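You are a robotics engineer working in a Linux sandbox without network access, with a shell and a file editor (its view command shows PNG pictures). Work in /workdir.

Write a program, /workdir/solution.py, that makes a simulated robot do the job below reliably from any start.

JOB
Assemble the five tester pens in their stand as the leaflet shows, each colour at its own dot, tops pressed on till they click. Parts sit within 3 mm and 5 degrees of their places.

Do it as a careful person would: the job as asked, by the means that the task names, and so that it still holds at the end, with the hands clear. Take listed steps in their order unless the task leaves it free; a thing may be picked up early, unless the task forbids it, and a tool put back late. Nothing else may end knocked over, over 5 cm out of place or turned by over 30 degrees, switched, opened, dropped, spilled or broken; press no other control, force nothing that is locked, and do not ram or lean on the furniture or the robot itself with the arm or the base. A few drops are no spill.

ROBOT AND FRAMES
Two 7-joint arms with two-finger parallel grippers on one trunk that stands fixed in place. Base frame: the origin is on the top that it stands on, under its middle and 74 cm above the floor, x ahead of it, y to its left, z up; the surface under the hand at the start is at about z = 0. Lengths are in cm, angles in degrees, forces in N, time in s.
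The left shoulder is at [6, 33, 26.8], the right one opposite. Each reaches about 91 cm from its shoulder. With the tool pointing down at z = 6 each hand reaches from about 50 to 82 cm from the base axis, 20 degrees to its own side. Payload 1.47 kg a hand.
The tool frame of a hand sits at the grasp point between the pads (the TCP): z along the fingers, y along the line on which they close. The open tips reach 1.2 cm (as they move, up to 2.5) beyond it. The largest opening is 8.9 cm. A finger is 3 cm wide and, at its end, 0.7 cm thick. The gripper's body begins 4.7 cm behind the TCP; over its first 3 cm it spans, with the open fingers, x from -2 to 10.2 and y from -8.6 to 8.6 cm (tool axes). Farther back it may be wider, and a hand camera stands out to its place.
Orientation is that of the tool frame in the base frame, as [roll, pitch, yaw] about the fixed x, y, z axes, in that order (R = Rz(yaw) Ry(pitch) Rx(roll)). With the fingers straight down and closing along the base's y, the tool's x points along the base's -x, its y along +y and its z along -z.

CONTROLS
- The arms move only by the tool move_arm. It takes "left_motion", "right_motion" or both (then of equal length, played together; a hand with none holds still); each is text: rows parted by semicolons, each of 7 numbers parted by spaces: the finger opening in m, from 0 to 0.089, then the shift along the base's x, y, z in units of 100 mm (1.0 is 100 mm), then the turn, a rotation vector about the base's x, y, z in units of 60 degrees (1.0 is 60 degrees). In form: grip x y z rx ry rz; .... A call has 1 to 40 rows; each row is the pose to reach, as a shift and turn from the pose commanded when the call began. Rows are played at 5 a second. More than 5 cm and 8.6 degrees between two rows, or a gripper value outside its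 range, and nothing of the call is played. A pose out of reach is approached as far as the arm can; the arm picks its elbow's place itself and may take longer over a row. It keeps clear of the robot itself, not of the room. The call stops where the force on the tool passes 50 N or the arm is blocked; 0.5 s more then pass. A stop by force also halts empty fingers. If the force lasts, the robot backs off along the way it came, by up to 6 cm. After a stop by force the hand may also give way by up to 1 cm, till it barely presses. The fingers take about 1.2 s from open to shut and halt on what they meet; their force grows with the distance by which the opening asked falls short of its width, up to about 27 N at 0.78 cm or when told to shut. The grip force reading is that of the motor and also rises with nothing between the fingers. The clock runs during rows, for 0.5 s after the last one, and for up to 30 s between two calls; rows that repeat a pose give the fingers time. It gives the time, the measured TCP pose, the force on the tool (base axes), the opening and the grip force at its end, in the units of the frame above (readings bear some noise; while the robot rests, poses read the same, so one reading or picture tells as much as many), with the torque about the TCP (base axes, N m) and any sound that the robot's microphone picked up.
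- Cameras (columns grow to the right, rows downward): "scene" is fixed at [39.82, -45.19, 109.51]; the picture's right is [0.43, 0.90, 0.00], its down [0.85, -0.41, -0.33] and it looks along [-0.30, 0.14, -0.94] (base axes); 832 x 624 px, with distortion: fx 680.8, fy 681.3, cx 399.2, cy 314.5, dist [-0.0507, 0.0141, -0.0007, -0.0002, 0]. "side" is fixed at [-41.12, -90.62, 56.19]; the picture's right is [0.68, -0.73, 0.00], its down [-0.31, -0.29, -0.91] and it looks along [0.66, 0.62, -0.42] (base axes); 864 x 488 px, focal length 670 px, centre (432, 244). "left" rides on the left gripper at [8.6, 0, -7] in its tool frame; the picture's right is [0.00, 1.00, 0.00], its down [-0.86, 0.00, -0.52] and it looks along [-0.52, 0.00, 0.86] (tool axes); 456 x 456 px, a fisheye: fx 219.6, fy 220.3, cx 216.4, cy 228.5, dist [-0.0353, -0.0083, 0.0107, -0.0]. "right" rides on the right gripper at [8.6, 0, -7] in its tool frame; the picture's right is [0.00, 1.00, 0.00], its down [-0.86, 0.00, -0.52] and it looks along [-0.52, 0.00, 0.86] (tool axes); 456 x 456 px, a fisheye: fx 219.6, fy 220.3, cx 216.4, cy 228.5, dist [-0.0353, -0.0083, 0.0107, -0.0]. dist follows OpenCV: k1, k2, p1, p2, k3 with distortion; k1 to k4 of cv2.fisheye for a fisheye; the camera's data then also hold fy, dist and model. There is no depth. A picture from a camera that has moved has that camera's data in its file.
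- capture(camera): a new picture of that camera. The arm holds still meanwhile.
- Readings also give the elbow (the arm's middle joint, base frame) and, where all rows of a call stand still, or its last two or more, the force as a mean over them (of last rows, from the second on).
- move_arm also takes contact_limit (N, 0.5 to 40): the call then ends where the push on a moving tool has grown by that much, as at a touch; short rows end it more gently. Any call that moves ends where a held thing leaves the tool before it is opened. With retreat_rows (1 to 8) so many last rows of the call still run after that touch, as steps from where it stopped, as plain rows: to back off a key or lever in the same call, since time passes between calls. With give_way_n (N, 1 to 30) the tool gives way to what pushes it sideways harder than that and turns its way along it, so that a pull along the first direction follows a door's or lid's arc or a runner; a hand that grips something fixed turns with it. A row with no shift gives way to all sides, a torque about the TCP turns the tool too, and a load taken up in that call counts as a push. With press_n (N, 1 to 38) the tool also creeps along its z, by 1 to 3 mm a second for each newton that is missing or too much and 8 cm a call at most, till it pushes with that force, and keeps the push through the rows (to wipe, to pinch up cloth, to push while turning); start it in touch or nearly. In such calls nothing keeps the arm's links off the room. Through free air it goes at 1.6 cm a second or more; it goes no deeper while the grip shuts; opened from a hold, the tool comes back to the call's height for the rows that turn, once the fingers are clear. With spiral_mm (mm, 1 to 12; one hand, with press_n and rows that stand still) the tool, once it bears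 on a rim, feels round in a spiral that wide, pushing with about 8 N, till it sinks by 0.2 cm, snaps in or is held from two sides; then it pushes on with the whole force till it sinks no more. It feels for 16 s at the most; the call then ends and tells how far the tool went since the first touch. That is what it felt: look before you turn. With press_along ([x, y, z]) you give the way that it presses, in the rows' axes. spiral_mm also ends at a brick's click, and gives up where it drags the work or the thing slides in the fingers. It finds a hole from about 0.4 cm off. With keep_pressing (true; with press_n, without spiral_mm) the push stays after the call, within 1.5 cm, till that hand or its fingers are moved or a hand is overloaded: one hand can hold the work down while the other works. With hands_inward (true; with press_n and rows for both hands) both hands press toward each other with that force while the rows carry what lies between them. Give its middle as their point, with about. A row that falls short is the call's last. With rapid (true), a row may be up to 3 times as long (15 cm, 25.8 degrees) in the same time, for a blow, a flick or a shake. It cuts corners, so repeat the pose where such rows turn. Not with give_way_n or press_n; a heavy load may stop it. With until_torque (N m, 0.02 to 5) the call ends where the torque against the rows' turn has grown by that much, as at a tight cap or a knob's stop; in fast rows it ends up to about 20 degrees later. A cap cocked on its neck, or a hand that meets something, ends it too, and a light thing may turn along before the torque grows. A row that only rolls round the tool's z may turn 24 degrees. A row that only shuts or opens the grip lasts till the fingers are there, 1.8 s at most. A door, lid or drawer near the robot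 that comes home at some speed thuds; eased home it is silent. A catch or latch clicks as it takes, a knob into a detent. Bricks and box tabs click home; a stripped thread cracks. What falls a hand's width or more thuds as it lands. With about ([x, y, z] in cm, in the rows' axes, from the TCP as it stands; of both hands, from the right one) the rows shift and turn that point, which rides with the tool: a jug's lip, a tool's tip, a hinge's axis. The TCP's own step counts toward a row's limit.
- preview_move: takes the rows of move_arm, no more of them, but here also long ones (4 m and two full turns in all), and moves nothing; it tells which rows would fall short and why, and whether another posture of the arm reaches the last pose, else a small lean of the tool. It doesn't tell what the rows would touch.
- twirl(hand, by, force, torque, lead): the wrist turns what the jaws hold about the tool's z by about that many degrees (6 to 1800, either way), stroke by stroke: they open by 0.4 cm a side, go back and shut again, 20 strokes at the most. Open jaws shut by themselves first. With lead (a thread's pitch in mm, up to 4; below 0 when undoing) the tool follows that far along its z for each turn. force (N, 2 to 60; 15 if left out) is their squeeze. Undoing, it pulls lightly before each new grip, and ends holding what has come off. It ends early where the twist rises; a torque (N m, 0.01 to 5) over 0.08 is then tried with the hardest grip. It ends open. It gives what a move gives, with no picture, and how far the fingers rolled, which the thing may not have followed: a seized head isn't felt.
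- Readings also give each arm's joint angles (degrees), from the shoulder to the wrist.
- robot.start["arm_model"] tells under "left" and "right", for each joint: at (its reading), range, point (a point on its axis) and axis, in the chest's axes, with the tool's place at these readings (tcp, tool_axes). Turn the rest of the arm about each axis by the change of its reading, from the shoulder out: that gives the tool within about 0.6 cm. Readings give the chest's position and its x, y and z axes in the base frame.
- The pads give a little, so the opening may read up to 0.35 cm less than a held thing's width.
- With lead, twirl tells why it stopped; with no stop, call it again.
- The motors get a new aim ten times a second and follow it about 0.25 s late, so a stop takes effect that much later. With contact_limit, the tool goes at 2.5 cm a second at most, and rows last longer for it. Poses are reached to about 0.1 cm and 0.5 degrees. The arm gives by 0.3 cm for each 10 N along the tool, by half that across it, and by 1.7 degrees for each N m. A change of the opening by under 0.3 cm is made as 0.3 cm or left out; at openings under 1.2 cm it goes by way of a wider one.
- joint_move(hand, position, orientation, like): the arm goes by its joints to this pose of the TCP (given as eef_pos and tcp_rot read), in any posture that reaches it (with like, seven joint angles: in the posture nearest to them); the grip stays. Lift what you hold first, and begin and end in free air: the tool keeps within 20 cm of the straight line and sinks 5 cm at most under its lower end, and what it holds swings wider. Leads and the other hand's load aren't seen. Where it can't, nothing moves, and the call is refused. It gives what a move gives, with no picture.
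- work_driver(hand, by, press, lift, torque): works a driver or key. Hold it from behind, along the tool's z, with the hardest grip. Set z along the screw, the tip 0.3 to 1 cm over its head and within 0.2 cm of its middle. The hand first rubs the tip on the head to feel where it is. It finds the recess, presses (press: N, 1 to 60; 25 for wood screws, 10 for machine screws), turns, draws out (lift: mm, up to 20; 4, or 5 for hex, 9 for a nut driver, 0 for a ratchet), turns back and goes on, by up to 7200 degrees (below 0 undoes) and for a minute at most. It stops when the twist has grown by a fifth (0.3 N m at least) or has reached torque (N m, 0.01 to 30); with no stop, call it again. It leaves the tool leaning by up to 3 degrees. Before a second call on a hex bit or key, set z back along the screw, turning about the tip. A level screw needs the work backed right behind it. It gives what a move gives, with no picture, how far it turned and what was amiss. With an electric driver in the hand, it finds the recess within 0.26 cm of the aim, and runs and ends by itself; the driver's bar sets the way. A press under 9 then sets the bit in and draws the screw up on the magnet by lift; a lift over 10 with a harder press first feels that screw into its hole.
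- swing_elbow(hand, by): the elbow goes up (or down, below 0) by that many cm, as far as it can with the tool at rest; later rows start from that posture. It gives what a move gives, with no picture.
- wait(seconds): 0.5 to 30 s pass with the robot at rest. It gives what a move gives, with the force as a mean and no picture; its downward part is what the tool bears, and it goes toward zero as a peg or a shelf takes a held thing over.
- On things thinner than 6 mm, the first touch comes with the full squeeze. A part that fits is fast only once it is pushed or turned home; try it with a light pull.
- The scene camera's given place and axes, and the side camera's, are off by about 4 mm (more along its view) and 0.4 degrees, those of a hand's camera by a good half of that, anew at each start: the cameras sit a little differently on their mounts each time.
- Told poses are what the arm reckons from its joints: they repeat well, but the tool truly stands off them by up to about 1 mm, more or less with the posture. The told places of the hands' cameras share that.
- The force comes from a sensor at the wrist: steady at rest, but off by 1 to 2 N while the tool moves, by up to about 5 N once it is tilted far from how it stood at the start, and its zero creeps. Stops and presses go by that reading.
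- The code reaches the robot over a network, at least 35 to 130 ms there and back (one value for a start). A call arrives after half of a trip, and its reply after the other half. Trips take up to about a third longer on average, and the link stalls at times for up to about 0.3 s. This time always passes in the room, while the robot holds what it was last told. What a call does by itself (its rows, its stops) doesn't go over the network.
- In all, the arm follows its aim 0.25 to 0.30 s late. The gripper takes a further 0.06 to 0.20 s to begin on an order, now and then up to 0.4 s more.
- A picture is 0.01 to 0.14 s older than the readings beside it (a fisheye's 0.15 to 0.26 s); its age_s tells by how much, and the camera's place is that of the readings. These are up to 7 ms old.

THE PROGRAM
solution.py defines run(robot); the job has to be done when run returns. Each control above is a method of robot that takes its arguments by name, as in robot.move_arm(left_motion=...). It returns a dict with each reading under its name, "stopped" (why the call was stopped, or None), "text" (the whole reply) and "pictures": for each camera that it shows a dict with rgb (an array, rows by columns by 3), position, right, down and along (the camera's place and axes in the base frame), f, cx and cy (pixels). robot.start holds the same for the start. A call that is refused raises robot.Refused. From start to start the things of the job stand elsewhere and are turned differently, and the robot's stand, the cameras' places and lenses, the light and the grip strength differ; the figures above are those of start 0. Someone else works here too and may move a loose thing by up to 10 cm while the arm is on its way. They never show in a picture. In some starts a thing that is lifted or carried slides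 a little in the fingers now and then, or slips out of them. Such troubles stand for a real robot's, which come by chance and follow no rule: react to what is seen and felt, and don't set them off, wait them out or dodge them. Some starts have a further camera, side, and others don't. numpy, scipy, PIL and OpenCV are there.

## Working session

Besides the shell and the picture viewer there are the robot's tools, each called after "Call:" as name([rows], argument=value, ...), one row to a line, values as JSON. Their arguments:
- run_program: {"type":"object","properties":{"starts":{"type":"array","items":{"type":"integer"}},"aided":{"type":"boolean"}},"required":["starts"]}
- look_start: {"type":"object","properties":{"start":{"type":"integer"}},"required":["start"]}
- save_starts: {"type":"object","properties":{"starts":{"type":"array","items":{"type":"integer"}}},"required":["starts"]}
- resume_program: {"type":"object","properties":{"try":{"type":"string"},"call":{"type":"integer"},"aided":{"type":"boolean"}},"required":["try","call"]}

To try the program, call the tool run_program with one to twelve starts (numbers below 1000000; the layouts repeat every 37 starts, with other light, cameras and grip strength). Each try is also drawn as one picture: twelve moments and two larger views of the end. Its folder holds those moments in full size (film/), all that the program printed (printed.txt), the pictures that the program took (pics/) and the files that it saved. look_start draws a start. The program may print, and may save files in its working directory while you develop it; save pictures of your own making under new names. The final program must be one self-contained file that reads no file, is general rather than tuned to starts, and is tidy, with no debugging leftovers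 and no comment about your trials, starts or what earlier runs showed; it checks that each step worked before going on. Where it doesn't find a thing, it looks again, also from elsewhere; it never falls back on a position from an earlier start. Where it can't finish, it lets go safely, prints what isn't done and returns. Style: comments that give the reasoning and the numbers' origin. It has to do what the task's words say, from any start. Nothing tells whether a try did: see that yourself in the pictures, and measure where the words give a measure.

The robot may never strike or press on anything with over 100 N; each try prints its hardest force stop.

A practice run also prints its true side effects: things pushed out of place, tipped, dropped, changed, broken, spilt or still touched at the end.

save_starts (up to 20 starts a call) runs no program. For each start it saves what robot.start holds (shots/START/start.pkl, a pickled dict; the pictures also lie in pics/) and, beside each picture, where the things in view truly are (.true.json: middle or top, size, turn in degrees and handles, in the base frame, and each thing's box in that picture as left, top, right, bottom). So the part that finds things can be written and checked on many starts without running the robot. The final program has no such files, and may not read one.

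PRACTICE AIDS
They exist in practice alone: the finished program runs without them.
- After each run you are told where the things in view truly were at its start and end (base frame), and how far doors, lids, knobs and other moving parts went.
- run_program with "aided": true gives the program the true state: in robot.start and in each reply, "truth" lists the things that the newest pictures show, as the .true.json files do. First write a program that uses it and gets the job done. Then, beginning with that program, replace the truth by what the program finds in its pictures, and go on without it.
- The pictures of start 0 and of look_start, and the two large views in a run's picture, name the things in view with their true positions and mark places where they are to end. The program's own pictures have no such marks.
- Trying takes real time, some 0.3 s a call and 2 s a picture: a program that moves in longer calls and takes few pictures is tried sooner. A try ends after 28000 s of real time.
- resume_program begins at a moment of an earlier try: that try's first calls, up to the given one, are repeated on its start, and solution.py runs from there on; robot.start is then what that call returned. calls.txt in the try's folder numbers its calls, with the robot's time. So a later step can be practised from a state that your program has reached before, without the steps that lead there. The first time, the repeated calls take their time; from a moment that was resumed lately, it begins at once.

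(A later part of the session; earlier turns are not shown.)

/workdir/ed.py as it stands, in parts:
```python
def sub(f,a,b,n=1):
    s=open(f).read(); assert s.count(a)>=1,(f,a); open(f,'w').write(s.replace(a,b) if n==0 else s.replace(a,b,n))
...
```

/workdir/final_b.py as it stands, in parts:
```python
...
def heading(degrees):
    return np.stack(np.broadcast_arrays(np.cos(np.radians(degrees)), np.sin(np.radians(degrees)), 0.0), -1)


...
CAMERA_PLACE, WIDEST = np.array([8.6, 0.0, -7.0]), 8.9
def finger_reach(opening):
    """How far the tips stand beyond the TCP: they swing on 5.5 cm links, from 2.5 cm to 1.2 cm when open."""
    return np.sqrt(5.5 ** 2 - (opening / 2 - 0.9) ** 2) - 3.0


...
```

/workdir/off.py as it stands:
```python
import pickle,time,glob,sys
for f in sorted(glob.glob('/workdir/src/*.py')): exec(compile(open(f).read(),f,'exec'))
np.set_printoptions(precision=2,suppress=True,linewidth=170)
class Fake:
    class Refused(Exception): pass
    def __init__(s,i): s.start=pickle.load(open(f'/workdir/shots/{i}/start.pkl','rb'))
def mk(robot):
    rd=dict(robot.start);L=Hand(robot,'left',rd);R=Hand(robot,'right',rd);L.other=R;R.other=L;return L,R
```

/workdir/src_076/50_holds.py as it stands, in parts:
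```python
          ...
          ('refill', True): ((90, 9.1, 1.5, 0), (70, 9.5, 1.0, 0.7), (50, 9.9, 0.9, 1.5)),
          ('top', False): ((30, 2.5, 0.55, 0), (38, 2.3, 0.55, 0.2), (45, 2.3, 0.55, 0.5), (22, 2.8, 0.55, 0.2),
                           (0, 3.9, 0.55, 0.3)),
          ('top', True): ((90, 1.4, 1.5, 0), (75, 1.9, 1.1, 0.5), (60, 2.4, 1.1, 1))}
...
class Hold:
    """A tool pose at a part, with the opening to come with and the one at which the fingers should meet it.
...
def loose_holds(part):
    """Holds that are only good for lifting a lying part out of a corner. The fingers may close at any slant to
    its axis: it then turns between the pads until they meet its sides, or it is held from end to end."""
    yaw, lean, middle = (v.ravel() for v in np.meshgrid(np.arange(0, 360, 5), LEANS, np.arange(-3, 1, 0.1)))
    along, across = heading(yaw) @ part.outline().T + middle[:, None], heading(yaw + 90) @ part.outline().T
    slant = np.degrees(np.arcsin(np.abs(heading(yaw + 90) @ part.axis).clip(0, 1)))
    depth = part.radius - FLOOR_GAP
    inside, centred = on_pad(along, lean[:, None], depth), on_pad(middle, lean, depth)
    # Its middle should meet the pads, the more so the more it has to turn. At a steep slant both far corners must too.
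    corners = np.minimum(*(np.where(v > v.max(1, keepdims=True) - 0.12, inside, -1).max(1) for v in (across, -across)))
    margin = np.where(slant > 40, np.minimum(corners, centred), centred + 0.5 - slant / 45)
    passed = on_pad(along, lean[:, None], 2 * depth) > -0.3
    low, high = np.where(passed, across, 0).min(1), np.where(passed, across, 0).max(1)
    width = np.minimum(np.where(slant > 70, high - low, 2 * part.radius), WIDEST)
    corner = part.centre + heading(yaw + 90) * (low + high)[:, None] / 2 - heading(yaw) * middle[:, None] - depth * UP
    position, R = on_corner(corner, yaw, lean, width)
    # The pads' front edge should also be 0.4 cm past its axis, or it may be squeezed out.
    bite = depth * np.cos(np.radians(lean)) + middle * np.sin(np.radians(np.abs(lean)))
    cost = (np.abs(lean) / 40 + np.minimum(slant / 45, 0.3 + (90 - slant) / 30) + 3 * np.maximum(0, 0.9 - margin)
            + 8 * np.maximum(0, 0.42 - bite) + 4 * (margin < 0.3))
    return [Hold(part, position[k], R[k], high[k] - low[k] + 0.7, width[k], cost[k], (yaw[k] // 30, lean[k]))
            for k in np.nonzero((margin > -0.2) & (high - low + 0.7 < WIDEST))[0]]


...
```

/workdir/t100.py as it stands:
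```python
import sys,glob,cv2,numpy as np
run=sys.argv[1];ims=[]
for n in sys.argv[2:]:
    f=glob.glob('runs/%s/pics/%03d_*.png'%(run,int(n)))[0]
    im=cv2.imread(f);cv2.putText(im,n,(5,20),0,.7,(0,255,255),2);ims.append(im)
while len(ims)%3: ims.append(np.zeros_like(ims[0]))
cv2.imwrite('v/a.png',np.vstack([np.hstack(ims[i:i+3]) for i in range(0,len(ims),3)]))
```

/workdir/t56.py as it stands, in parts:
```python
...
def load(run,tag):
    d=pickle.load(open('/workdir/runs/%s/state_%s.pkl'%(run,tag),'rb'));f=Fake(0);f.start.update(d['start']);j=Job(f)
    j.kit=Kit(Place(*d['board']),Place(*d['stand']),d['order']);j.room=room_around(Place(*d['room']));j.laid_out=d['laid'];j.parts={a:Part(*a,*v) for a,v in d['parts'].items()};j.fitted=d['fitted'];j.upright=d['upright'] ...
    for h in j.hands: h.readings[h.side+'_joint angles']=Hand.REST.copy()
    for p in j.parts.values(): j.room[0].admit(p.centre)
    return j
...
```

```bash
cd /workdir; cat src/20_body.py; cat dbg.py; ./build.sh; md5sum solution.py final_b.py
```

```text
# ---------------------------------------------------------------- the robot's body

# Balls that cover the right arm, fitted to its outline in the cameras; the left arm is its mirror image.
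# Each row: link, place from the shoulder with all joints at zero, radius.
ARM_BALLS = np.array([
    (0, 0, 0, -24, 5.5), (0, 0, 0, -18, 4.8), (0, 0, 0, -12, 5.0),
    (1, 0, 0, -6, 5.2), (1, 0, -2.5, 0, 5.5), (1, 0, 3, 0, 5.5),
    (2, 0, 7.5, 0, 5.2), (2, 0, 7.5, 6, 4.8), (2, 0, 3.5, 12, 5.2), (2, 0, -2, 12, 5.2), (2, 0, 0, 17, 5.0),
    (3, 0, 0, 22, 5.0), (3, 5.25, 2.5, 29.3, 5.0), (3, 5.25, -2.5, 29.3, 5.0),
    (4, 5.25, -7, 29.3, 4.6), (4, 2, -7.5, 34, 4.2), (4, -2.5, -7, 38, 4.5), (4, -2.5, 0, 38, 4.8),
    (4, -2.5, 0, 44, 4.6),
    (5, -2.5, 0, 49, 4.6), (5, -2.5, -4, 54, 3.6), (5, -2.5, -7, 58.5, 3.2), (5, -2.5, -6.5, 63.55, 4.2),
    (6, -2.5, -1, 63.55, 4.4), (6, -2.5, 4, 63.55, 4.4), (6, -10.1, 0, 61, 4.5), (6, -10.1, 0, 67, 4.3),
    (7, -10.1, 0, 72, 4.2)])
# The gripper's housing, its connector box, and the camera on its bracket (tool frame: x, y, z, radius).
PALM_BALLS = np.array([
    (0, 0, -6.7, 2.3), (0, 3.2, -6.7, 2.3), (0, -3.2, -6.7, 2.3), (0, 2.3, -10, 3.4), (0, -2.3, -10, 3.4),
    (0, 0, -13.5, 4.3), (-4.2, 1, -10, 2.3), (-4.2, -1, -10, 2.3), (6, 0, -11.3, 1.3), (9.3, 0, -8.2, 2.6)])
# One finger: x, distance outward from its pad, z from its tip, radius. It is 0.7 cm thick at the tip and
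# 1.35 cm from 1.2 cm back. Bare points let the corners come within a millimetre of the work.
FINGER_POINTS = np.array(
    [(x, out, z, 0) for x in np.linspace(-1.5, 1.5, 7) for z, thick in ((0, 0.7), (-0.6, 0.85)) for out in (0, thick)]
    + [(x, out, z, 0) for x in np.linspace(-1.5, 1.5, 5) for out in (0, 1.35) for z in (-1.2, -2.1, -3.0, -3.9)])
KNUCKLE_BALLS = np.array([(0.5, 0.9, -5.0, 1.05), (-0.5, 0.9, -5.0, 1.05), (0, 2.6, -5.6, 1.2), (0, 3.9, -6.8, 1.4)])
FINGER_BALLS = np.array([(x, 0.55, z, 0.95) for x in (-0.8, 0.8) for z in (-0.7, -2.1, -3.5)])
# The camera mast between the arms, measured in the pictures: its foot (with the 0.7 cm that the robot keeps off it),
# its bracket, its pole and its head.
MAST = [Rod([0, 0, -20], [0, 0, 9], 5.7), Box([-0.5, 0, 10], np.eye(3), [16, 5.6, 2]),
        Rod([0, 0, 10], [-20, 0, 75], 2.5), Box([-14, 0, 78], np.eye(3), [16, 24, 14])]
# The room that the robot itself keeps free of its grippers around each arm's foot (from preview_move).
FEET = [Rod([6, y, -20], [6, y, top], radius) for y in (-33, 33) for top, radius in ((9.5, 8.0), (25, 7.2))]
CAMERA_PLACE, WIDEST = np.array([8.6, 0.0, -7.0]), 8.9


def finger_reach(opening):
    """How far the tips stand beyond the TCP: they swing on 5.5 cm links, from 2.5 cm to 1.2 cm when open."""
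    return np.sqrt(5.5 ** 2 - (opening / 2 - 0.9) ** 2) - 3.0


def both_fingers(shape, opening):
    """The points of both fingers in the tool frame, for one opening or for each of several."""
    one = shape + np.stack(np.broadcast_arrays(0, opening / 2, finger_reach(opening), 0), -1)[..., None, :]
    return np.concatenate([one, one * [1, -1, 1, 1]], -2)


def hand_balls(opening):
    return np.vstack([PALM_BALLS, both_fingers(np.vstack([KNUCKLE_BALLS, FINGER_BALLS]), opening)])


def placed(points, positions, orientations):
    """Points of the tool frame in the base frame, for each of several tool poses."""
    return points[..., :3] @ np.swapaxes(orientations, -1, -2) + positions[..., None, :]


class Arm:
    """Kinematics of one arm, for many postures at once (rows of seven joint angles)."""

    def __init__(self, model, chest):
        R, t, points, axes = np.eye(3), np.zeros(3), [], []
        for axis, point, at in zip(model['axis'], model['point'], model['at']):
            points.append(R @ point + t)
            axes.append(R @ unit(axis))
            back = turn(axis, -at)
            R, t = R @ back, t + R @ (point - back @ point)
        self.points, self.axes = np.array(points) + chest, np.array(axes)
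        self.tcp = R @ model['tcp'] + t + chest
        self.tool = Rotation.from_matrix(R @ np.transpose(model['tool_axes'])).as_matrix()
        self.low, self.high = np.transpose(model['range'])
        self.cross = np.array([np.cross(np.eye(3), axis) for axis in self.axes])
        self.mirror = np.sign(self.axes[0, 2])
        self.link = ARM_BALLS[:, 0].astype(int)
        self.balls = self.points[0] + ARM_BALLS[:, 1:4] * [1, self.mirror, 1]

    def frames(self, q):
        q = np.radians(np.atleast_2d(q))[..., None, None]
        steps = np.eye(3) + np.sin(q) * self.cross + (1 - np.cos(q)) * (self.cross @ self.cross)
        R, t = np.empty((len(q), 8, 3, 3)), np.zeros((len(q), 8, 3))
        R[:, 0] = np.eye(3)
        for i, point in enumerate(self.points):
            R[:, i + 1] = R[:, i] @ steps[:, i]
            t[:, i + 1] = t[:, i] + R[:, i] @ point - R[:, i + 1] @ point
        return R, t

    def pose(self, q):
        R, t = self.frames(q)
        return R[:, 7] @ self.tcp + t[:, 7], R[:, 7] @ self.tool

    def jacobian(self, q):
        """Also the pose. A radian of turn is weighed as 20 cm, the length of the hand."""
        R, t = self.frames(q)
        position = R[:, 7] @ self.tcp + t[:, 7]
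        axes = np.einsum('nkij,kj->nki', R[:, :7], self.axes)
        points = np.einsum('nkij,kj->nki', R[:, :7], self.points) + t[:, :7]
        J = np.concatenate([np.cross(axes, position[:, None] - points), 20 * axes], 2)
        return J, position, R[:, 7] @ self.tool

    def solve(self, positions, orientations, q, steps=30):
        """Damped least squares from the postures q. Gives the postures and which of them reach their pose."""
        q = np.array(np.atleast_2d(q), float)
        for _ in range(steps):
            J, position, R = self.jacobian(q)
            twist = Rotation.from_matrix(orientations @ np.swapaxes(R, 1, 2)).as_rotvec()
            error = np.hstack([positions - position, 20 * twist])
            if np.abs(error).max() < 0.01:
                break
            step = np.degrees(J @ np.linalg.solve(np.swapaxes(J, 1, 2) @ J + np.eye(6), error[..., None]))[..., 0]
            step *= np.minimum(1, 25 / np.maximum(np.abs(step).max(1), 1e-9))[:, None]
            q = np.clip(q + step, self.low, self.high)
        return q, np.linalg.norm(error, axis=1) < 0.06

    def slack(self, q):
        """Degrees left to the nearest joint limit."""
        return np.minimum(q - self.low, self.high - q).min(-1)

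    def agility(self, q):
        """The least speed of the tool per joint speed (cm a radian); it goes to zero at a singular posture."""
        J = self.jacobian(q)[0]
        return np.sqrt(np.maximum(np.linalg.eigvalsh(np.swapaxes(J, 1, 2) @ J)[:, 0], 0))

    def body(self, q, on_tool):
        """Centres and radii of the arm's balls, followed by those that ride on the tool."""
        R, t = self.frames(q)
        arm = np.einsum('nkij,kj->nki', R[:, self.link], self.balls) + t[:, self.link]
        tool = placed(on_tool, R[:, 7] @ self.tcp + t[:, 7], R[:, 7] @ self.tool)
        return np.concatenate([arm, tool], 1), np.concatenate([ARM_BALLS[:, 4], on_tool[:, 3]])

    def own_gap(self, centres, radii):
        """The least gap between links of this arm that can fold against each other, beyond what the robot itself
        insists on: 0.7 cm at the hand and 2.2 cm at the forearm."""
        link = np.concatenate([self.link, np.full(len(radii) - len(self.link), 8)])
        i, j = np.nonzero((link[:, None] <= 2) & (link >= 5) | (link[:, None] <= 4) & (link == 8))
        least = radii[i] + radii[j] + np.where(link[j] == 8, 0.7, 2.2)
        return (np.linalg.norm(centres[:, i] - centres[:, j], axis=-1) - least).min(-1)
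import pickle,time,traceback,inspect
np.set_printoptions(precision=2,suppress=True,linewidth=170)
class Spy:
    def __init__(s,r): s.r=r; s.start=r.start; s.Refused=r.Refused; s.log=[]; s.n=0; s.truth={}; s.v=False; s.last=None; s.all=[]
    def __getattr__(s,name):
        def f(**k):
            s.n+=1
            try: L=getattr(s.r,name)(**k)
            except s.r.Refused as e:
                h=[h for h in JOB.hands if h.side==k.get('hand')]
                s.all.append('#%d REFUSED %s %s'%(s.n,np.round(k.get('like',0)),e));print('  #%d'%s.n,'REFUSED',k.get('hand'),'' if h else str(e)[:150]);raise
            if name=='capture': s.truth={t['name'].replace('pen ','').replace('bare ',''):t for t in L.get('truth',[])}
            elif name!='wait':
                h=k.get('hand') or ('left' if 'left_motion' in k else 'right')
                ex=[l for l in L['text'].split('\n') if not l.startswith(('left_','right_','chest','time','head','left joints','right joints'))]
                s.last=' '.join(map(str,['  #%d'%s.n,name[:4],h[0],L[h+'_eef_pos'],'F',L[h+'_force'],'w',L[h+'_width'],[e[:110] for e in ex]]))
                s.all.append(s.last+' '+inspect.stack()[2].function+' '+inspect.stack()[3].function+' '+str(L[h+'_joint angles']))
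                if name=='joint_move' and np.abs(np.array(L[h+'_joint angles'])-k['like']).max()>25: print('  #%d other posture'%s.n,np.round(k['like']),np.round(L[h+'_joint angles']))
                if s.v or [l for l in ex if l!='heard: snap' and 'changed by as much' not in l]: print(s.last)
            return L
        return f
def wrap(cls,name,after=None,before=None):
    old=getattr(cls,name)
    def f(self,*a,**k):
        if before: before(self,*a,**k)
        r=old(self,*a,**k)
        if after: after(self,r,*a,**k)
        return r
    setattr(cls,name,f)
def off(part):
    t=SPY.truth.get(part.name)
    return '?' if t is None else '%s tilt %d'%(np.array(t['centre'])-part.centre,t['tilt'])
def on_look(hand,view):
    tag=inspect.stack()[2].function
    SPY.log.append(dict(n=SPY.n,tag=tag,side=hand.side,picture=view.picture,position=hand.position,R=hand.R,width=hand.width,mount=hand.mount,white=hand.white,truth=SPY.truth,held=hand.held and (hand.held.key,hand.held.tip,hand.held.axis),
       parts={k:(p.tip,p.axis) for k,p in JOB.parts.items()},cur=CUR[0],order=JOB.kit and JOB.kit.order,kit=JOB.kit and (JOB.kit.board.origin.copy(),JOB.kit.board.yaw,JOB.kit.stand.origin.copy(),JOB.kit.stand.yaw)))
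    if hand.held:
        t=SPY.truth.get(hand.held.name)
        if t:
            e=(np.array(t['centre'])-hand.load.centre)@hand.R
            if np.linalg.norm(e)>.33 or abs(t['tilt']-np.degrees(np.arccos(abs(hand.load.axis[2]))))>3 and abs(t['tilt']-90)>6: print('  #%d'%SPY.n,'HELD off',hand.held.name,e,'tilt',t['tilt'])
    for k in JOB.fitted:
        p=JOB.parts[k];t=SPY.truth.get(p.name)
        if t and k[0]=='top' and not JOB.doubtful:
            bad=t['tilt']>1 or np.linalg.norm(np.array(t['centre'])-p.centre)>.33
            if bad!=(k in BAD): BAD.symmetric_difference_update([k]);print('  #%d'%SPY.n,'LEANS' if bad else 'straight',p.name,off(p))
CUR=[None];BAD=set();BEFORE={}
def on_take(job,o,**k):
    p=o.hold.part;CUR[0]=p.key;t=SPY.truth.get(p.name)
    if p.kind!='barrel' and not p.upright and (p.kind!='top' or o.effort>9 or t and np.linalg.norm(t['centre']-p.centre)>.3): print('#%d'%SPY.n,'take',*p.key,o.hand.side[0],np.array(o.hold.style),'c%.1f/%.0f'%(o.hold.cost,o.effort),'op %.1f'%o.hold.opening,off(p))
def on_glance(j,r,hand,p):
    t=SPY.truth.get(p.name)
    if r is None or t and np.linalg.norm(t['centre']-r.centre)>.3: print('  #%d GLANCE'%SPY.n,p.name,r and r.centre-p.centre,off(r or p))
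def on_update(j,r,views,keys,*_):
    for k in keys:
        a,b=BEFORE.get(k),j.parts.get(k)
        if a and b is None: print('  #%d LOST'%SPY.n,*k)
        elif a and len(BEFORE)>5 and SPY.truth.get(b.name) and np.linalg.norm(SPY.truth[b.name]['centre']-b.centre)>.35: print('  #%d WRONG'%SPY.n,*k,off(b))
def on_off(j,r,k,views):
    t=SPY.truth.get('%s %s'%k[::-1]);tr=t and np.array(t['centre'])-j.kit.fitted(*k).centre
    if (r is None or abs(r[2])>.3 or np.linalg.norm(r[:2])>.15) if k[0]=='top' else (r is not None and r[2]>.8 or len(views)<3): print('  #%d seat'%SPY.n,*k,len(views),r,'true',tr)
def on_advance(j,todo):
    dump(j,todo[0][0])
    if todo[0][0]=='top' or sum(j.setbacks.values())>=1: dump(j,str(SPY.n))
def hooks():
    wrap(Hand,'look',on_look);wrap(Job,'take',before=on_take);wrap(Job,'glance',on_glance)
    wrap(Job,'feel',lambda j,r,*a:FEEL.append('%.2f%s'%(r[0],'*' if r[1] else '')))
    wrap(Job,'insert',lambda j,r,*a:len(FEEL)>1 and print('  #%d feel'%SPY.n,CUR[0],*FEEL),lambda *a:FEEL.clear())
    wrap(Job,'press',lambda j,r,h,k,*a:k in j.clicked or print('  #%d NO SNAP'%SPY.n,CUR[0],*FEEL))
    wrap(Job,'survey',lambda j,r:len(j.parts)<15 and print('#%d'%SPY.n,'survey misses',[k for k in PARTS if k not in j.parts]))
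    #wrap(Job,'find_stand_again',lambda j,r,*a:j.doubtful and print('  STAND',j.kit.stand.origin,'%.1f'%j.kit.stand.yaw,'board',j.kit.board.origin,'%.1f'%j.kit.board.yaw))
    wrap(Job,'off_seat',on_off)
    wrap(Job,'straighten',before=lambda j,k:k[0]=='top' and print('  #%d straighten'%SPY.n,*k))
    for n in ('search','push_home'): wrap(Job,n,before=lambda j,k,n=n:print('  #%d'%SPY.n,n,*k))
    wrap(Job,'update',on_update,lambda j,*a:(BEFORE.clear(),BEFORE.update(j.parts)))
    wrap(Job,'advance',before=on_advance)
    wrap(Job,'inspect_height',lambda j,r,k:(j.parts[k] is not BEFORE.get('h')) and print('  #%d PROPPED'%SPY.n,*k,BEFORE['h'].centre,j.parts[k].centre,off(j.parts[k])),lambda j,k:BEFORE.update(h=j.parts[k]))
    wrap(Job,'push',lambda j,r,o,way,f:print('#%d'%SPY.n,'push',o.hand.side[0],np.array(o.hold.style),way[:2],'f',f,'c%.1f'%o.cost,'gone %.1f'%r))
    wrap(Job,'recover',before=lambda j:print(SPY.last[:90]))
    wrap(Job,'review',lambda j,r:print('  #%d review'%SPY.n,'stand',j.kit.stand.origin,'%.1f'%j.kit.stand.yaw,'board',j.kit.board.origin,'%.1f'%j.kit.board.yaw))
DUMPED=set()
def dump(j,tag):
    if tag in DUMPED: return
    DUMPED.add(tag)
    k=j.kit
    pickle.dump(dict(n=SPY.n,laid=j.laid_out,room=(j.room[0].zones[2].centre+39.7*j.room[0].zones[2].axes[:,0],bearing(j.room[0].zones[2].axes[:,0])),board=(k.board.origin,k.board.yaw),stand=(k.stand.origin,k.stand.yaw),order=k.order,parts={a:(p.tip,p.axis) for a,p in j.parts.items()},fitted=j.fitted,confirmed=j.confirmed,clicked=j.clicked,upright=j.upright,unsure=j.unsure,slid=j.slides,home=j.board_home,sob=(j.stand_on_board.origin,j.stand_on_board.yaw),doubtful=j.doubtful,last_seen=j.last_seen,
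      hands=[(h.mount,h.white,h.opening) for h in j.hands],start={a:SPY.start[a] for a in ('arm_model','chest position')}),open('state_%s.pkl'%tag,'wb'))
def restore(robot,path):
    global SPY,JOB
    d=pickle.load(open(path,'rb'));SPY=Spy(robot);SPY.n=d['n'];SPY.start=dict(robot.start,**d['start']);hooks();j=JOB=Job(SPY)
    j.kit=Kit(Place(*d['board']),Place(*d['stand']),d['order']);j.room=room_around(Place(*d.get('room',d['board'])));j.laid_out=d.get('laid',set());j.parts={a:Part(*a,*v) for a,v in d['parts'].items()};j.fitted=d['fitted'];j.upright=d['upright'];j.confirmed=d.get('confirmed',{k for k in j.fitted if k[0]!='top'});j.clicked=d.get('clicked',set(j.fitted));j.unsure=d.get('unsure',set(j.parts)-j.fitted);j.slides=int(d.get('slid',0));j.board_home=d.get('home',d['board'][0]);j.stand_on_board=Place(*d.get('sob',d['stand']));j.doubtful=d.get('doubtful',False);j.last_seen=d.get('last_seen',{})
    for h,(m,w,o) in zip(j.hands,d['hands']): h.mount,h.white,h.opening=m,w,o
    for p in j.parts.values(): j.room[0].admit(p.centre)
    return j
def finish(f):
    try: f()
    except Exception: print(traceback.format_exc()[-900:])
    try: JOB.leave()
    except Exception: print(traceback.format_exc()[-500:])
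    print('END missing',[k for k in PARTS if k not in JOB.confirmed],'n',SPY.n,'cpu %d'%time.process_time())
    pickle.dump(SPY.log,open('log.pkl','wb'));open('all.txt','w').write('\n'.join(SPY.all))
FEEL=[]
def run(robot):
    global SPY,JOB
    SPY=Spy(robot);hooks();JOB=Job(SPY)
    finish(JOB.work)
00f0ecb3524ba79900637e7647c6c293  solution.py
00f0ecb3524ba79900637e7647c6c293  final_b.py
```

```bash
cd /workdir; cat t122.py | head -60; cat t123.py | head -40; sed -n 520,536p runs/077_start616/calls.txt | cut -c1-260
```

```text
import glob,re,pickle,numpy as np,collections
from off import *
np.set_printoptions(precision=2,suppress=True)
out=[]
for f in sorted(glob.glob('runs/0[4-7]*/all.txt')):
    if int(f[5:8])<47 or f[5:8] in('071','072'): continue
    if 'inj' in open(f.replace('all.txt','solution.py')).read()[-3000:]: continue
    try: log=pickle.load(open(f.replace('all.txt','log.pkl'),'rb'))
    except Exception: continue
    L=[l for l in open(f).read().split('\n') if l.startswith('  #')]
    for i,l in enumerate(L):
        if ' set_opening take ' not in l: continue
        w=float(re.search(r' w ([\d.]+)',l).group(1));n=int(l.split()[0][1:])
        g=[e for e in log if e['tag']=='glance' and e['n']<n]
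        if not g or not g[-1]['cur'] or g[-1]['cur'][0]!='top': continue
        g=g[-1];t=g['truth'].get(g['cur'][1]+' top')
        if not t or t['tilt']<45: continue
        ws=[];fit=False
        for m in L[i+1:]:
            if ' set_opening ' in m: break
            ws.append(float(re.search(r' w ([\d.]+)',m).group(1)));fit|=' feel ' in m
        if not ws or w<1: continue
        slip=next((k for k,x in enumerate(ws) if x<w-.25),None)
        p=np.array(eval(re.search(r'\[.*?\]',l).group(0)));R=g['R']
        c=(np.array(t['centre'])-p)@R;lean=np.degrees(np.arccos(-R[2,2]))
        ax=heading(t['yaw']+90);a=ax@R
        out.append(dict(run=f[5:-8],n=n,w=w,slip=slip,fit=fit,c=c,lean=lean,yaw=t['yaw'],R=R,p=p,centre=t['centre'],N=len(ws),tilt=t['tilt']))
pickle.dump(out,open('takes.pkl','wb'));print(len(out))
import pickle,numpy as np
from off import *
np.set_printoptions(precision=2,suppress=True)
T=pickle.load(open('takes.pkl','rb'))
for t in T:
    t['bite']=finger_reach(t['w'])-t['c'][2];t['side']=1.5-abs(t['c'][0])
    t['slant']=np.degrees(np.arcsin(min(1,abs(heading(t['yaw'])@t['R'][:,1]))))
for t in T:
    if t['slip'] is not None: print(t['run'],t['n'],'w',t['w'],'at',t['slip'],'lean %.0f bite %.2f side %.2f slant %.0f tilt %d'%(t['lean'],t['bite'],t['side'],t['slant'],t['tilt']))
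for name,sel in (('end',lambda t:t['w']>2),('side',lambda t:t['w']<2)):
    S=[t for t in T if sel(t) and t['slip'] is None]
    print(name,len(S))
    for k in ('lean','bite','side','slant'): print('  ',k,np.percentile([t[k] for t in S],[0,2,10,25,50,75,90,100]))
520 893.5 s move_arm
521 894.5 s move_arm
522 895.7 s move_arm
523 896.7 s move_arm
524 898.6 s move_arm
525 900.4 s move_arm
526 902.1 s move_arm
527 906.1 s joint_move
528 908.2 s joint_move
529 909.6 s joint_move
530 911.6 s joint_move
531 913.8 s joint_move
532 915.1 s joint_move
533 916.5 s joint_move
534 917.6 s wait
535 917.7 s capture
536 921.1 s joint_move
```

```bash
cd /workdir; export OMP_NUM_THREADS=1; (python3 t14.py 0 > o0.txt 2>&1 &) ; time python3 t14.py 1 > o1.txt 2>&1; sleep 5; cat o0.txt o1.txt | sort -n | cut -c1-220
```

```text
0 red:L1.9/3>4 blu:Le3.5/7>4 [SLIDE gre r 5,0 c3.9] [sweep bla r 0,-6 c4.1] bla:Le3.2/8>4 ora:L7.3/12>2 gre:Le<4.9/10>5  31s
1 red:L4.9/7>2 blu:L0.8/2>3  14s
2 red:Le<1.1/5>5 blu:L<4.8/8>4 [SLIDE bla r 0,5 c1.8] [sweep bla l 0,6 c2.0] bla:L<4.8/7>4  14s
3 gre:Le<1.1/4>4 red:L2.8/4>3 blu:L3.2/6>3 bla:L2.7/4>2  26s
4 red:S<0.8/7 gre:Le1.7/4>3 blu:Le<1.7/4>2  17s
5 ora:Le4.9/8>3 gre:L<2.7/6>4 red:Le1.3/3>4 blu:Le5.4/7>2 bla:L1.7/5>3  30s
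6 red:Le<1.2/4>3 blu:L4.3/6>2 bla:Le1.1/3>4  26s
7 [SLIDE ora l 5,0 c4.6] [sweep ora l 0,-6 c7.9] [sweep ora r 0,-6 c8.8] ora:Le5.4/8>4 [sweep red r 0,-4 c5.5] red:L0.3/2>6 blu:Le2.4/5>6  28s
8 red:S0.5/8 bla:L<3.9/8>14 [SLIDE ora l 5,0 c3.2] ora:L<5.3/9>4  12s
9 ora:L1.8/6>4 red:L0.3/2>5 blu:Le1.6/7>4  20s
10 red:L<1.6/5>5 blu:L<1.1/4>5  12s
11 red:S2.0/9 blu:L0.7/2>3 bla:L2.2/6>1  15s
12 bla:L<2.8/6>5 [SLIDE ora l 5,0 c1.9] ora:L<4.5/8>4 [sweep red r 0,-5 c2.4] red:L3.5/5>4 blu:L0.9/3>4  29s
13 red:L<1.9/5>3 blu:L<4.3/6>2 ora:L<3.2/6>2 bla:L4.8/6>2  34s
14 bla:L1.7/3>2 [sweep red l -0,-6 c3.0] red:S<0.3/3 blu:Le<2.6/5>2  17s
15 gre:L<2.4/7>4 red:L3.7/5>3 bla:L5.2/7>2 blu:L3.9/5>3  23s
16 red:Le<1.1/5>5 [SLIDE blu l 5,0 c1.5] blu:Le<1.9/5>5  17s
17 red:S0.3/4 blu:Le2.4/6>4 ora:L3.1/8>3 [SLIDE gre r 5,0 c3.8] gre:Le<3.5/8>6  15s
18 red:Le1.1/3>4 blu:Le5.0/7>2 bla:L2.5/5>1  21s
19 red:L2.3/5>5 blu:Le1.3/4>4 [SLIDE bla l 5,0 c4.7] [sweep bla r 0,-6 c7.1] bla:Le4.8/7>3  18s
20 [sweep red r -0,-6 c2.8] red:L1.2/2>3 blu:Le0.9/2>3  24s
21 red:S0.5/4 gre:L<0.5/4>9 [sweep blu l -0,-6 c2.5] blu:L0.6/4>5  25s
22 red:Le0.6/3>5 blu:L<3.0/5>3 bla:Le<1.9/4>3  24s
23 red:L<1.2/5>4 blu:L<2.9/6>4 bla:Le<0.8/3>4  17s
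24 bla:L<4.5/7>5 [sweep red l -0,-3 c3.2] red:L<0.5/3>4 blu:L<2.7/6>5  24s
25 ora:L2.8/6>3 red:L3.2/6>4 [sweep bla r -0,-6 c5.5] [sweep bla r -0,-5 c3.1] bla:L0.3/1>4  21s
26 red:S0.5/3 ora:L3.1/5>3  11s
27 red:S0.4/4 bla:Le2.0/5>3  8s
28 [SLIDE gre r 0,5 c1.7] [sweep gre l 0,6 c3.6] gre:Le<1.0/4>11 [sweep red l -0,-6 c1.9] red:L<1.4/5>7 blu:Le<0.7/5>27 blu:Le3.0/4>6  60s
29 ora:Le1.9/4>4 red:L<3.6/6>2 blu:Le<2.2/5>2 bla:L2.2/4>3  23s
30 ora:Le5.7/9>3 red:L0.3/2>4 [sweep blu r -0,-6 c4.8] blu:L1.9/4>3 bla:L2.8/4>3  24s
31 red:Le<0.6/4>7 blu:L<1.5/4>5  19s
32 [SLIDE red l 5,0 c1.5] red:Le<4.4/9>5 [sweep blu r 0,-6 c2.6] [sweep blu r 0,-5 c3.3] blu:L1.3/4>8 bla:L<1.2/5>4  24s
33 red:S0.3/5 [SLIDE ora r 5,0 c2.7] gre:L4.3/9>3 [sweep ora r 0,-6 c4.3] [sweep ora r 0,-6 c3.5] ora:L4.6/8>3 [sweep blu r 0,-6 c2.3] [sweep blu r 0,-2 c1.9] bla:L1.4/3>2 blu:S0.6/5  27s
35 ora:Le<1.9/4>4 red:Le<2.8/6>6 bla:L<0.3/3>4  23s
real	6m26.238s
user	6m20.304s
sys	0m0.964s
```

```bash
cd /workdir; export OMP_NUM_THREADS=1; python3 t123.py; cat > t130.py <<'P'
import pickle,numpy as np
from off import *
np.set_printoptions(precision=2,suppress=True,linewidth=200)
T=pickle.load(open('takes.pkl','rb'))
for t in T:
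    t['bite']=finger_reach(t['w'])-t['c'][2];t['side']=1.5-abs(t['c'][0])
    t['slant']=np.degrees(np.arcsin(min(1,abs(heading(t['yaw'])@t['R'][:,1]))))
L=[t for t in T if not t['fit']]
print('slant bins: n, side, end(>3.55), jam, slips')
for a in range(0,90,10):
    S=[t for t in L if a<=t['slant']<a+10]
    print(a,len(S),sum(t['w']<1.5 for t in S),sum(t['w']>3.55 for t in S),sum(1.5<=t['w']<=3.55 for t in S),[(t['w'],t['slip']) for t in S if t['slip'] is not None])
print(sorted(t['w'] for t in L if t['w']>1.5))
P
python3 t130.py
```

```text
047_start129 510 w 3.48 at 1 lean 10 bite 0.24 side 1.00 slant 24 tilt 90
047_start130 404 w 3.6 at 1 lean 10 bite 0.08 side 0.48 slant 15 tilt 90
047_start136 801 w 1.84 at 0 lean 25 bite 0.19 side 0.46 slant 58 tilt 90
048_start112 512 w 1.16 at 0 lean 25 bite 0.22 side 0.63 slant 19 tilt 90
048_start116 500 w 1.23 at 0 lean 30 bite 0.06 side 0.80 slant 89 tilt 90
048_start131 462 w 3.47 at 6 lean 0 bite 0.47 side 0.74 slant 25 tilt 90
049_start124 466 w 1.23 at 1 lean 22 bite 0.03 side 1.13 slant 90 tilt 90
049_start145 472 w 3.6 at 1 lean 18 bite 0.25 side 0.75 slant 13 tilt 90
049_start145 544 w 3.6 at 5 lean 10 bite 0.12 side 0.81 slant 1 tilt 90
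049_start147 544 w 3.6 at 2 lean 10 bite 0.06 side 0.96 slant 1 tilt 90
053_start185 412 w 1.23 at 1 lean 22 bite 0.07 side 1.12 slant 89 tilt 90
053_start185 728 w 2.87 at 0 lean 10 bite -0.16 side 0.64 slant 16 tilt 90
053_start217 614 w 3.51 at 3 lean 0 bite 0.47 side 0.88 slant 18 tilt 89
053_start217 647 w 1.25 at 12 lean 0 bite 0.55 side 0.92 slant 84 tilt 90
054_start287 748 w 1.24 at 2 lean 10 bite 0.26 side 1.36 slant 53 tilt 90
058_start222 410 w 1.24 at 14 lean 22 bite 0.08 side 1.06 slant 86 tilt 90
058_start222 567 w 3.6 at 1 lean 0 bite 0.49 side 0.93 slant 13 tilt 90
058_start222 647 w 1.24 at 3 lean 22 bite 0.09 side 0.99 slant 90 tilt 90
058_start222 875 w 1.24 at 0 lean 22 bite -0.01 side 1.22 slant 90 tilt 90
058_start298 435 w 3.57 at 4 lean 0 bite 0.47 side 1.09 slant 15 tilt 90
061_start333 670 w 2.93 at 0 lean 10 bite -0.21 side 0.57 slant 16 tilt 90
065_start435 746 w 3.6 at 0 lean 18 bite 0.27 side 0.60 slant 2 tilt 90
070_start584 986 w 1.24 at 0 lean 22 bite 0.04 side 1.18 slant 90 tilt 90
end 161
   lean [ 0.    0.1   0.14  0.28 10.   18.1  29.9  45.3 ]
   bite [-8.3  -7.43 -2.83  0.21  0.32  0.44  0.48  0.53]
   side [-24.97  -5.32   0.23   0.42   0.71   0.96   1.18   1.48]
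   slant [ 0.    0.17  0.93  2.82 11.1  16.2  33.34 89.77]
side 513
   lean [ 0.    0.1   0.14  0.3  22.   30.2  39.7  45.2 ]
   bite [-0.25 -0.09 -0.02  0.05  0.14  0.43  0.48  0.91]
   side [-0.28  0.19  0.43  0.71  0.87  1.09  1.19  1.5 ]
   slant [15.   27.22 41.92 85.1  89.3  89.71 89.83 90.  ]
slant bins: n, side, end(>3.55), jam, slips
0 79 0 79 0 [(3.6, 5), (3.6, 2), (3.6, 0)]
10 61 4 47 10 [(3.6, 1), (1.16, 0), (3.6, 1), (2.87, 0), (3.51, 3), (3.6, 1), (3.57, 4), (2.93, 0)]
20 39 18 1 20 [(3.48, 1), (3.47, 6)]
30 32 26 0 6 []
40 11 8 0 3 []
50 30 29 0 1 [(1.84, 0), (1.24, 2)]
60 19 15 0 4 []
70 12 10 1 1 []
80 94 88 0 6 [(1.23, 0), (1.23, 1), (1.23, 1), (1.25, 12), (1.24, 3), (1.24, 0)]
[1.84, 2.0, 2.0, 2.0, 2.0, 2.0, 2.07, 2.2, 2.24, 2.24, 2.25, 2.26, 2.27, 2.27, 2.27, 2.28, 2.28, 2.28, 2.29, 2.31, 2.31, 2.31, 2.31, 2.31, 2.32, 2.32, 2.32, 2.32, 2.32, 2.32, 2.33, 2.41, 2.67, 2.87, 2.87, 2.93, 3.34, 3.35, 3.38, 3.46, 3.46, 3.47, 3.47, 3.48, 3.51, 3.51, 3.52, 3.52, 3.55, 3.55, 3.55, 3.56, 3.56, 3.56, 3.56, 3.56, 3.56, 3.56, 3.57, 3.57, 3.57, 3.57, 3.57, 3.57, 3.57, 3.57, 3.58, 3.59, 3.59, 3.59, 3.59, 3.59, 3.59, 3.59, 3.59, 3.59, 3.59, 3.59, 3.59, 3.59, 3.59, 3.59, 3.59, 3.59, 3.59, 3.59, 3.6, 3.6, 3.6, 3.6, 3.6, 3.6, 3.6, 3.6, 3.6, 3.6, 3.6, 3.6, 3.6, 3.6, 3.6, 3.6, 3.6, 3.6, 3.6, 3.6, 3.6, 3.6, 3.6, 3.6, 3.6, 3.6, 3.6, 3.6, 3.6, 3.6, 3.6, 3.6, 3.6, 3.6, 3.6, 3.6, 3.6, 3.6, 3.6, 3.6, 3.6, 3.6, 3.6, 3.6, 3.6, 3.6, 3.6, 3.6, 3.6, 3.6, 3.6, 3.6, 3.6, 3.6, 3.6, 3.6, 3.6, 3.6, 3.6, 3.6, 3.6, 3.6, 3.6, 3.6, 3.6, 3.6, 3.6, 3.6, 3.6, 3.6, 3.6, 3.6, 3.6, 3.6, 3.6, 3.61, 3.61, 3.61, 3.61, 3.61, 3.61, 3.61, 3.61, 3.61, 3.61, 3.61, 3.63, 3.63, 3.64, 3.64, 3.64, 3.64, 3.65]
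```

```bash
cd /workdir; sed -n 505,520p runs/077_start616/calls.txt | tr '\n' ';'; ls runs/077_start616/pics | awk -F_ '$1>440 && $1<545' | tr '\n' ' '; cat runs/077_start616/printed.txt; cat probe.py
```

```text
505 862.0 s move_arm;506 863.0 s move_arm;507 864.9 s move_arm;508 866.3 s move_arm;509 869.2 s joint_move;510 870.8 s joint_move;511 872.3 s joint_move;512 873.5 s joint_move;513 874.7 s wait;514 874.8 s capture;515 885.6 s move_arm;516 888.0 s joint_move;517 888.9 s joint_move;518 890.0 s wait;519 890.1 s capture;520 893.5 s move_arm;451_left.json 451_left.png 468_left.json 468_left.png 472_left.json 472_left.png 480_left.json 480_left.png 485_left.json 485_left.png 510_left.json 510_left.png 513_left.json 513_left.png 527_left.json 527_left.png 531_left.json 531_left.png 537_left.json 537_left.png Setback: the left arm was stopped on its way
Setback: the red top slipped from the fingers
Setback: the red top is not to be seen
Setback: the red top is not to be seen
Setback: the red top is not to be seen
Not known to sit right: red top
import numpy as np
def run(robot):
    print('\n'.join(l[:200] for l in robot.start['text'].split('\n') if not l.startswith(('chest','left_elbow','right_elbow','left_moment','right_moment'))))
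    seen={}
    for cam in ('left','right','scene'):
        for t in robot.capture(camera=cam).get('truth',[]): seen[t['name']]=t
    for n,t in seen.items():
        if any(w in n for w in WANT): print(n,t['centre'],'tilt',t.get('tilt'),'turn',t.get('turn'))
```

```bash
cd /workdir; grep -n capture runs/077_start616/calls.txt | tail -n +1 | awk '$1+0>440 && $1+0<560' | tr '\n' ';'; python3 - <<'P'
import json,numpy as np
for n in (485,510,513,527,531):
    d=json.load(open('/workdir/runs/077_start616/pics/%d_left.json'%n))
    r,dn,a=(np.array(d[k]) for k in ('right','down','along'))
    z=-0.52*dn+0.86*a;x=-0.86*dn-0.52*a
    print(n,np.round(np.array(d['position'])-8.6*x+7*z,1),'lean',round(np.degrees(np.arccos(-z[2]/np.linalg.norm(z))),1))
P
python3 t100.py 077_start616 485 510 513 527
```

```text
457:457 783.3 s capture;460:460 785.8 s capture;474:474 813.2 s capture;477:477 815.6 s capture;483:483 823.5 s capture;495:495 843.2 s capture;500:500 849.3 s capture;514:514 874.8 s capture;519:519 890.1 s capture;535:535 917.7 s capture;541:541 927.5 s capture;544:544 931.2 s capture;548:548 935.7 s capture;552:552 940.3 s capture;555:555 943.8 s capture;485 [21.5  7.2 23.8] lean 4.4
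510 [ 24.2 -28.2  10.3] lean 17.5
513 [ 25.9 -24.9  10.3] lean 17.7
527 [ 21.8 -26.7  10.3] lean 17.5
531 [ 21.9 -25.   10.3] lean 17.5
```

View /workdir/v/a.png

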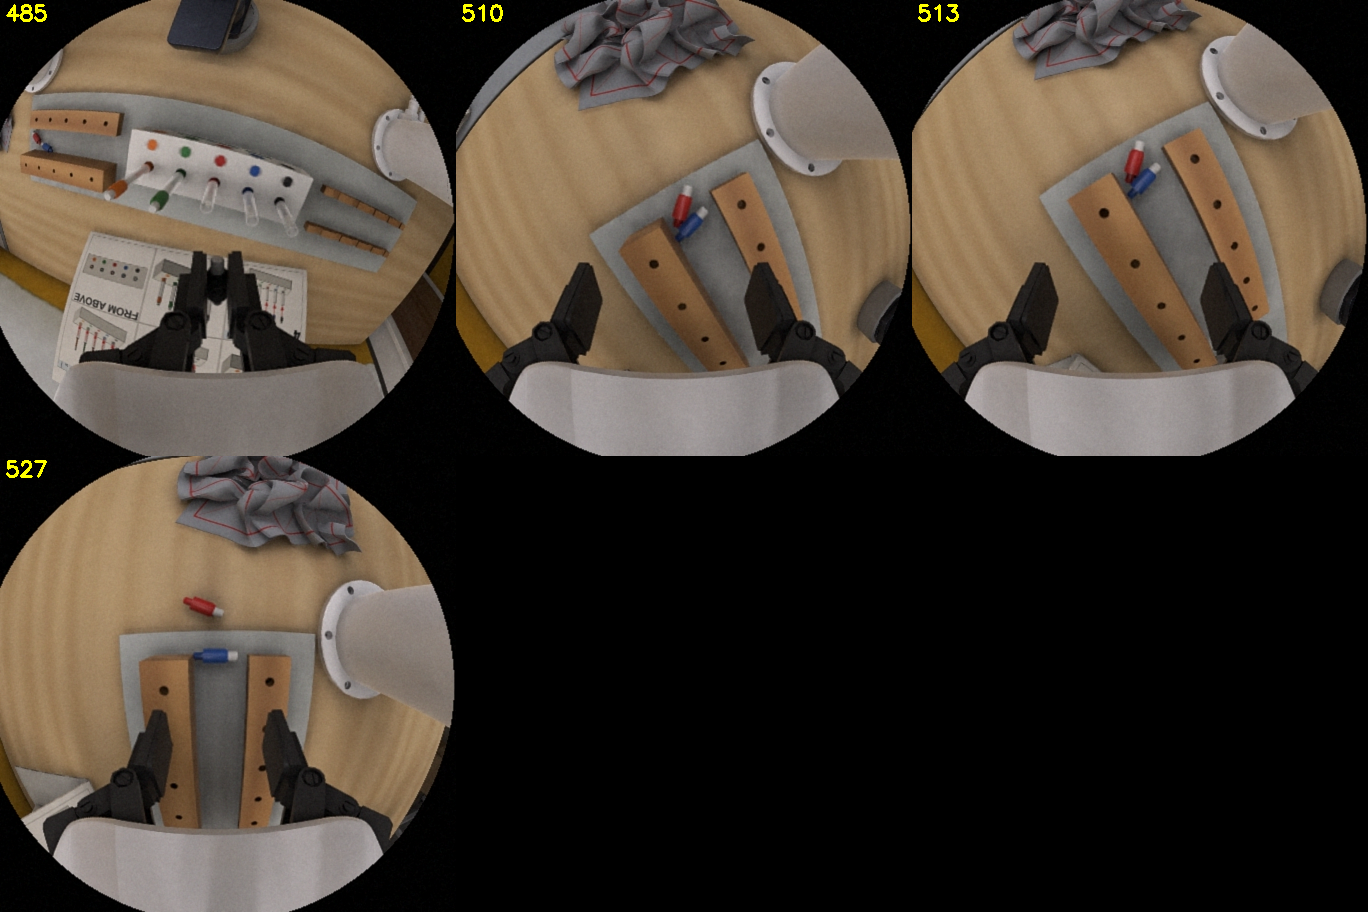

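```bash
cd /workdir; python3 - <<'P'
import json,numpy as np,glob
fs=sorted(glob.glob('/workdir/runs/077_start616/pics/*_left.json'),key=lambda f:int(f.split('/')[-1].split('_')[0]))
for f in fs:
    n=int(f.split('/')[-1].split('_')[0])
    if not 530<n<600: continue
    d=json.load(open(f))
    r,dn,a=(np.array(d[k]) for k in ('right','down','along'))
    z=-0.52*dn+0.86*a;x=-0.86*dn-0.52*a
    print(n,np.round(np.array(d['position'])-8.6*x+7*z,1),'lean',round(np.degrees(np.arccos(-z[2]/np.linalg.norm(z))),1))
P
```

```text
531 [ 21.9 -25.   10.3] lean 17.5
537 [ 21.1 -30.9  11.5] lean 0.1
549 [19.6 10.1 20.8] lean 89.8
554 [21.6  7.2 23.8] lean 4.7
569 [ 20.8 -31.9  10.7] lean 10.0
574 [ 22.8 -35.2  10.8] lean 9.8
591 [21.8  5.6 23.9] lean 0.9
597 [31.  53.1 16.7] lean 17.4
```

```bash
cd /workdir; python3 t100.py 077_start616 569 574 591
```

```text
(no output)
```

View /workdir/v/a.png

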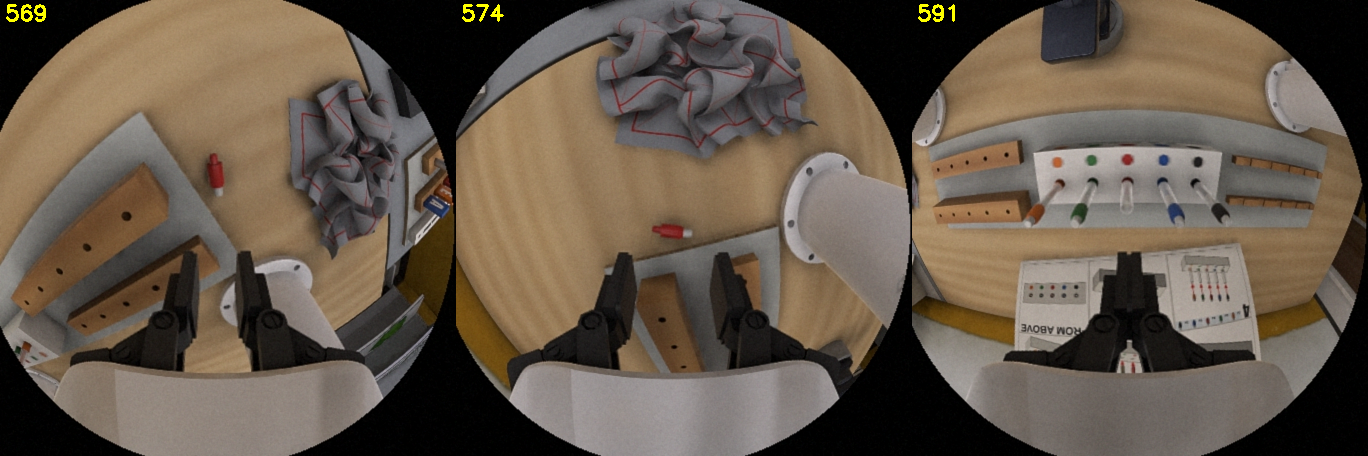

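```bash
cd /workdir; cat ed.py; python3 - <<'P'
from ed import *
f='src/50_holds.py'
sub(f,"""((30, 2.5, 0.55, 0), (38, 2.3, 0.55, 0.2), (45, 2.3, 0.55, 0.5), (22, 2.8, 0.55, 0.2),
                           (0, 3.9, 0.55, 0.3)),""","""((30, 2.5, 0.55, 0), (38, 2.3, 0.55, 0.2), (45, 2.3, 0.55, 0.5), (0, 3.9, 0.55, 0.3)),""")
sub(f,'''    """Holds that are only good for lifting a lying part out of a corner. The fingers may close at any slant to
    its axis: it then turns between the pads until they meet its sides, or it is held from end to end."""''',
'''    """Holds that are only good for lifting a lying part out of a corner. The fingers may close at a slant to its
    axis, and it then turns between the pads until they meet its sides. From 60 degrees on a top would rather jam
    across its far corners and spring out. Held straight from end to end it stays, but on small faces, so that is
    the last choice."""''')
sub(f,"""    cost = (np.abs(lean) / 40 + np.minimum(slant / 45, 0.3 + (90 - slant) / 30) + 3 * np.maximum(0, 0.9 - margin)
            + 8 * np.maximum(0, 0.42 - bite) + 4 * (margin < 0.3))
    return [Hold(part, position[k], R[k], high[k] - low[k] + 0.7, width[k], cost[k], (yaw[k] // 30, lean[k]))
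            for k in np.nonzero((margin > -0.2) & (high - low + 0.7 < WIDEST))[0]]""",
"""    cost = (np.abs(lean) / 40 + np.where(slant < 60, slant / 45, 4 + (90 - slant) / 5) + 3 * np.maximum(0, 0.9 - margin)
            + 8 * np.maximum(0, 0.42 - bite) + 4 * (margin < 0.3))
    usable = (margin > -0.2) & (high - low + 0.7 < WIDEST) & ((slant < 60) | (slant > 83))
    return [Hold(part, position[k], R[k], high[k] - low[k] + 0.7, width[k], cost[k], (yaw[k] // 30, lean[k]))
            for k in np.nonzero(usable)[0]]""")
P
export OMP_NUM_THREADS=1; cp o0.txt o0_old.txt; cp o1.txt o1_old.txt; (python3 t14.py 0 > o0.txt 2>&1 &) ; (python3 t14.py 1 > o1.txt 2>&1 &)
```

```text
def sub(f,a,b,n=1):
    s=open(f).read(); assert s.count(a)>=1,(f,a); open(f,'w').write(s.replace(a,b) if n==0 else s.replace(a,b,n))
def between(f,a,b,new):
    s=open(f).read(); i=s.index(a); j=s.index(b,i) if b else len(s); open(f,'w').write(s[:i]+new+s[j:])
```

```bash
cd /workdir; grep -h "feel ('refill'" runs/0[4-7]*/printed.txt | cut -c1-150 | tail -40; echo; grep -h "feel ('barrel'" runs/0[4-7]*/printed.txt | cut -c1-150 | tail -8;  ls -d runs/0[4-7]*/all.txt | wc -l
```

```text
  #340 feel ('refill', 'blue') -0.13* 7.29* 8.65

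  #200 feel ('barrel', 'blue') 0.16* 0.11* 1.69*
  #192 feel ('barrel', 'black') 0.03* 0.03* 1.68*
149
```

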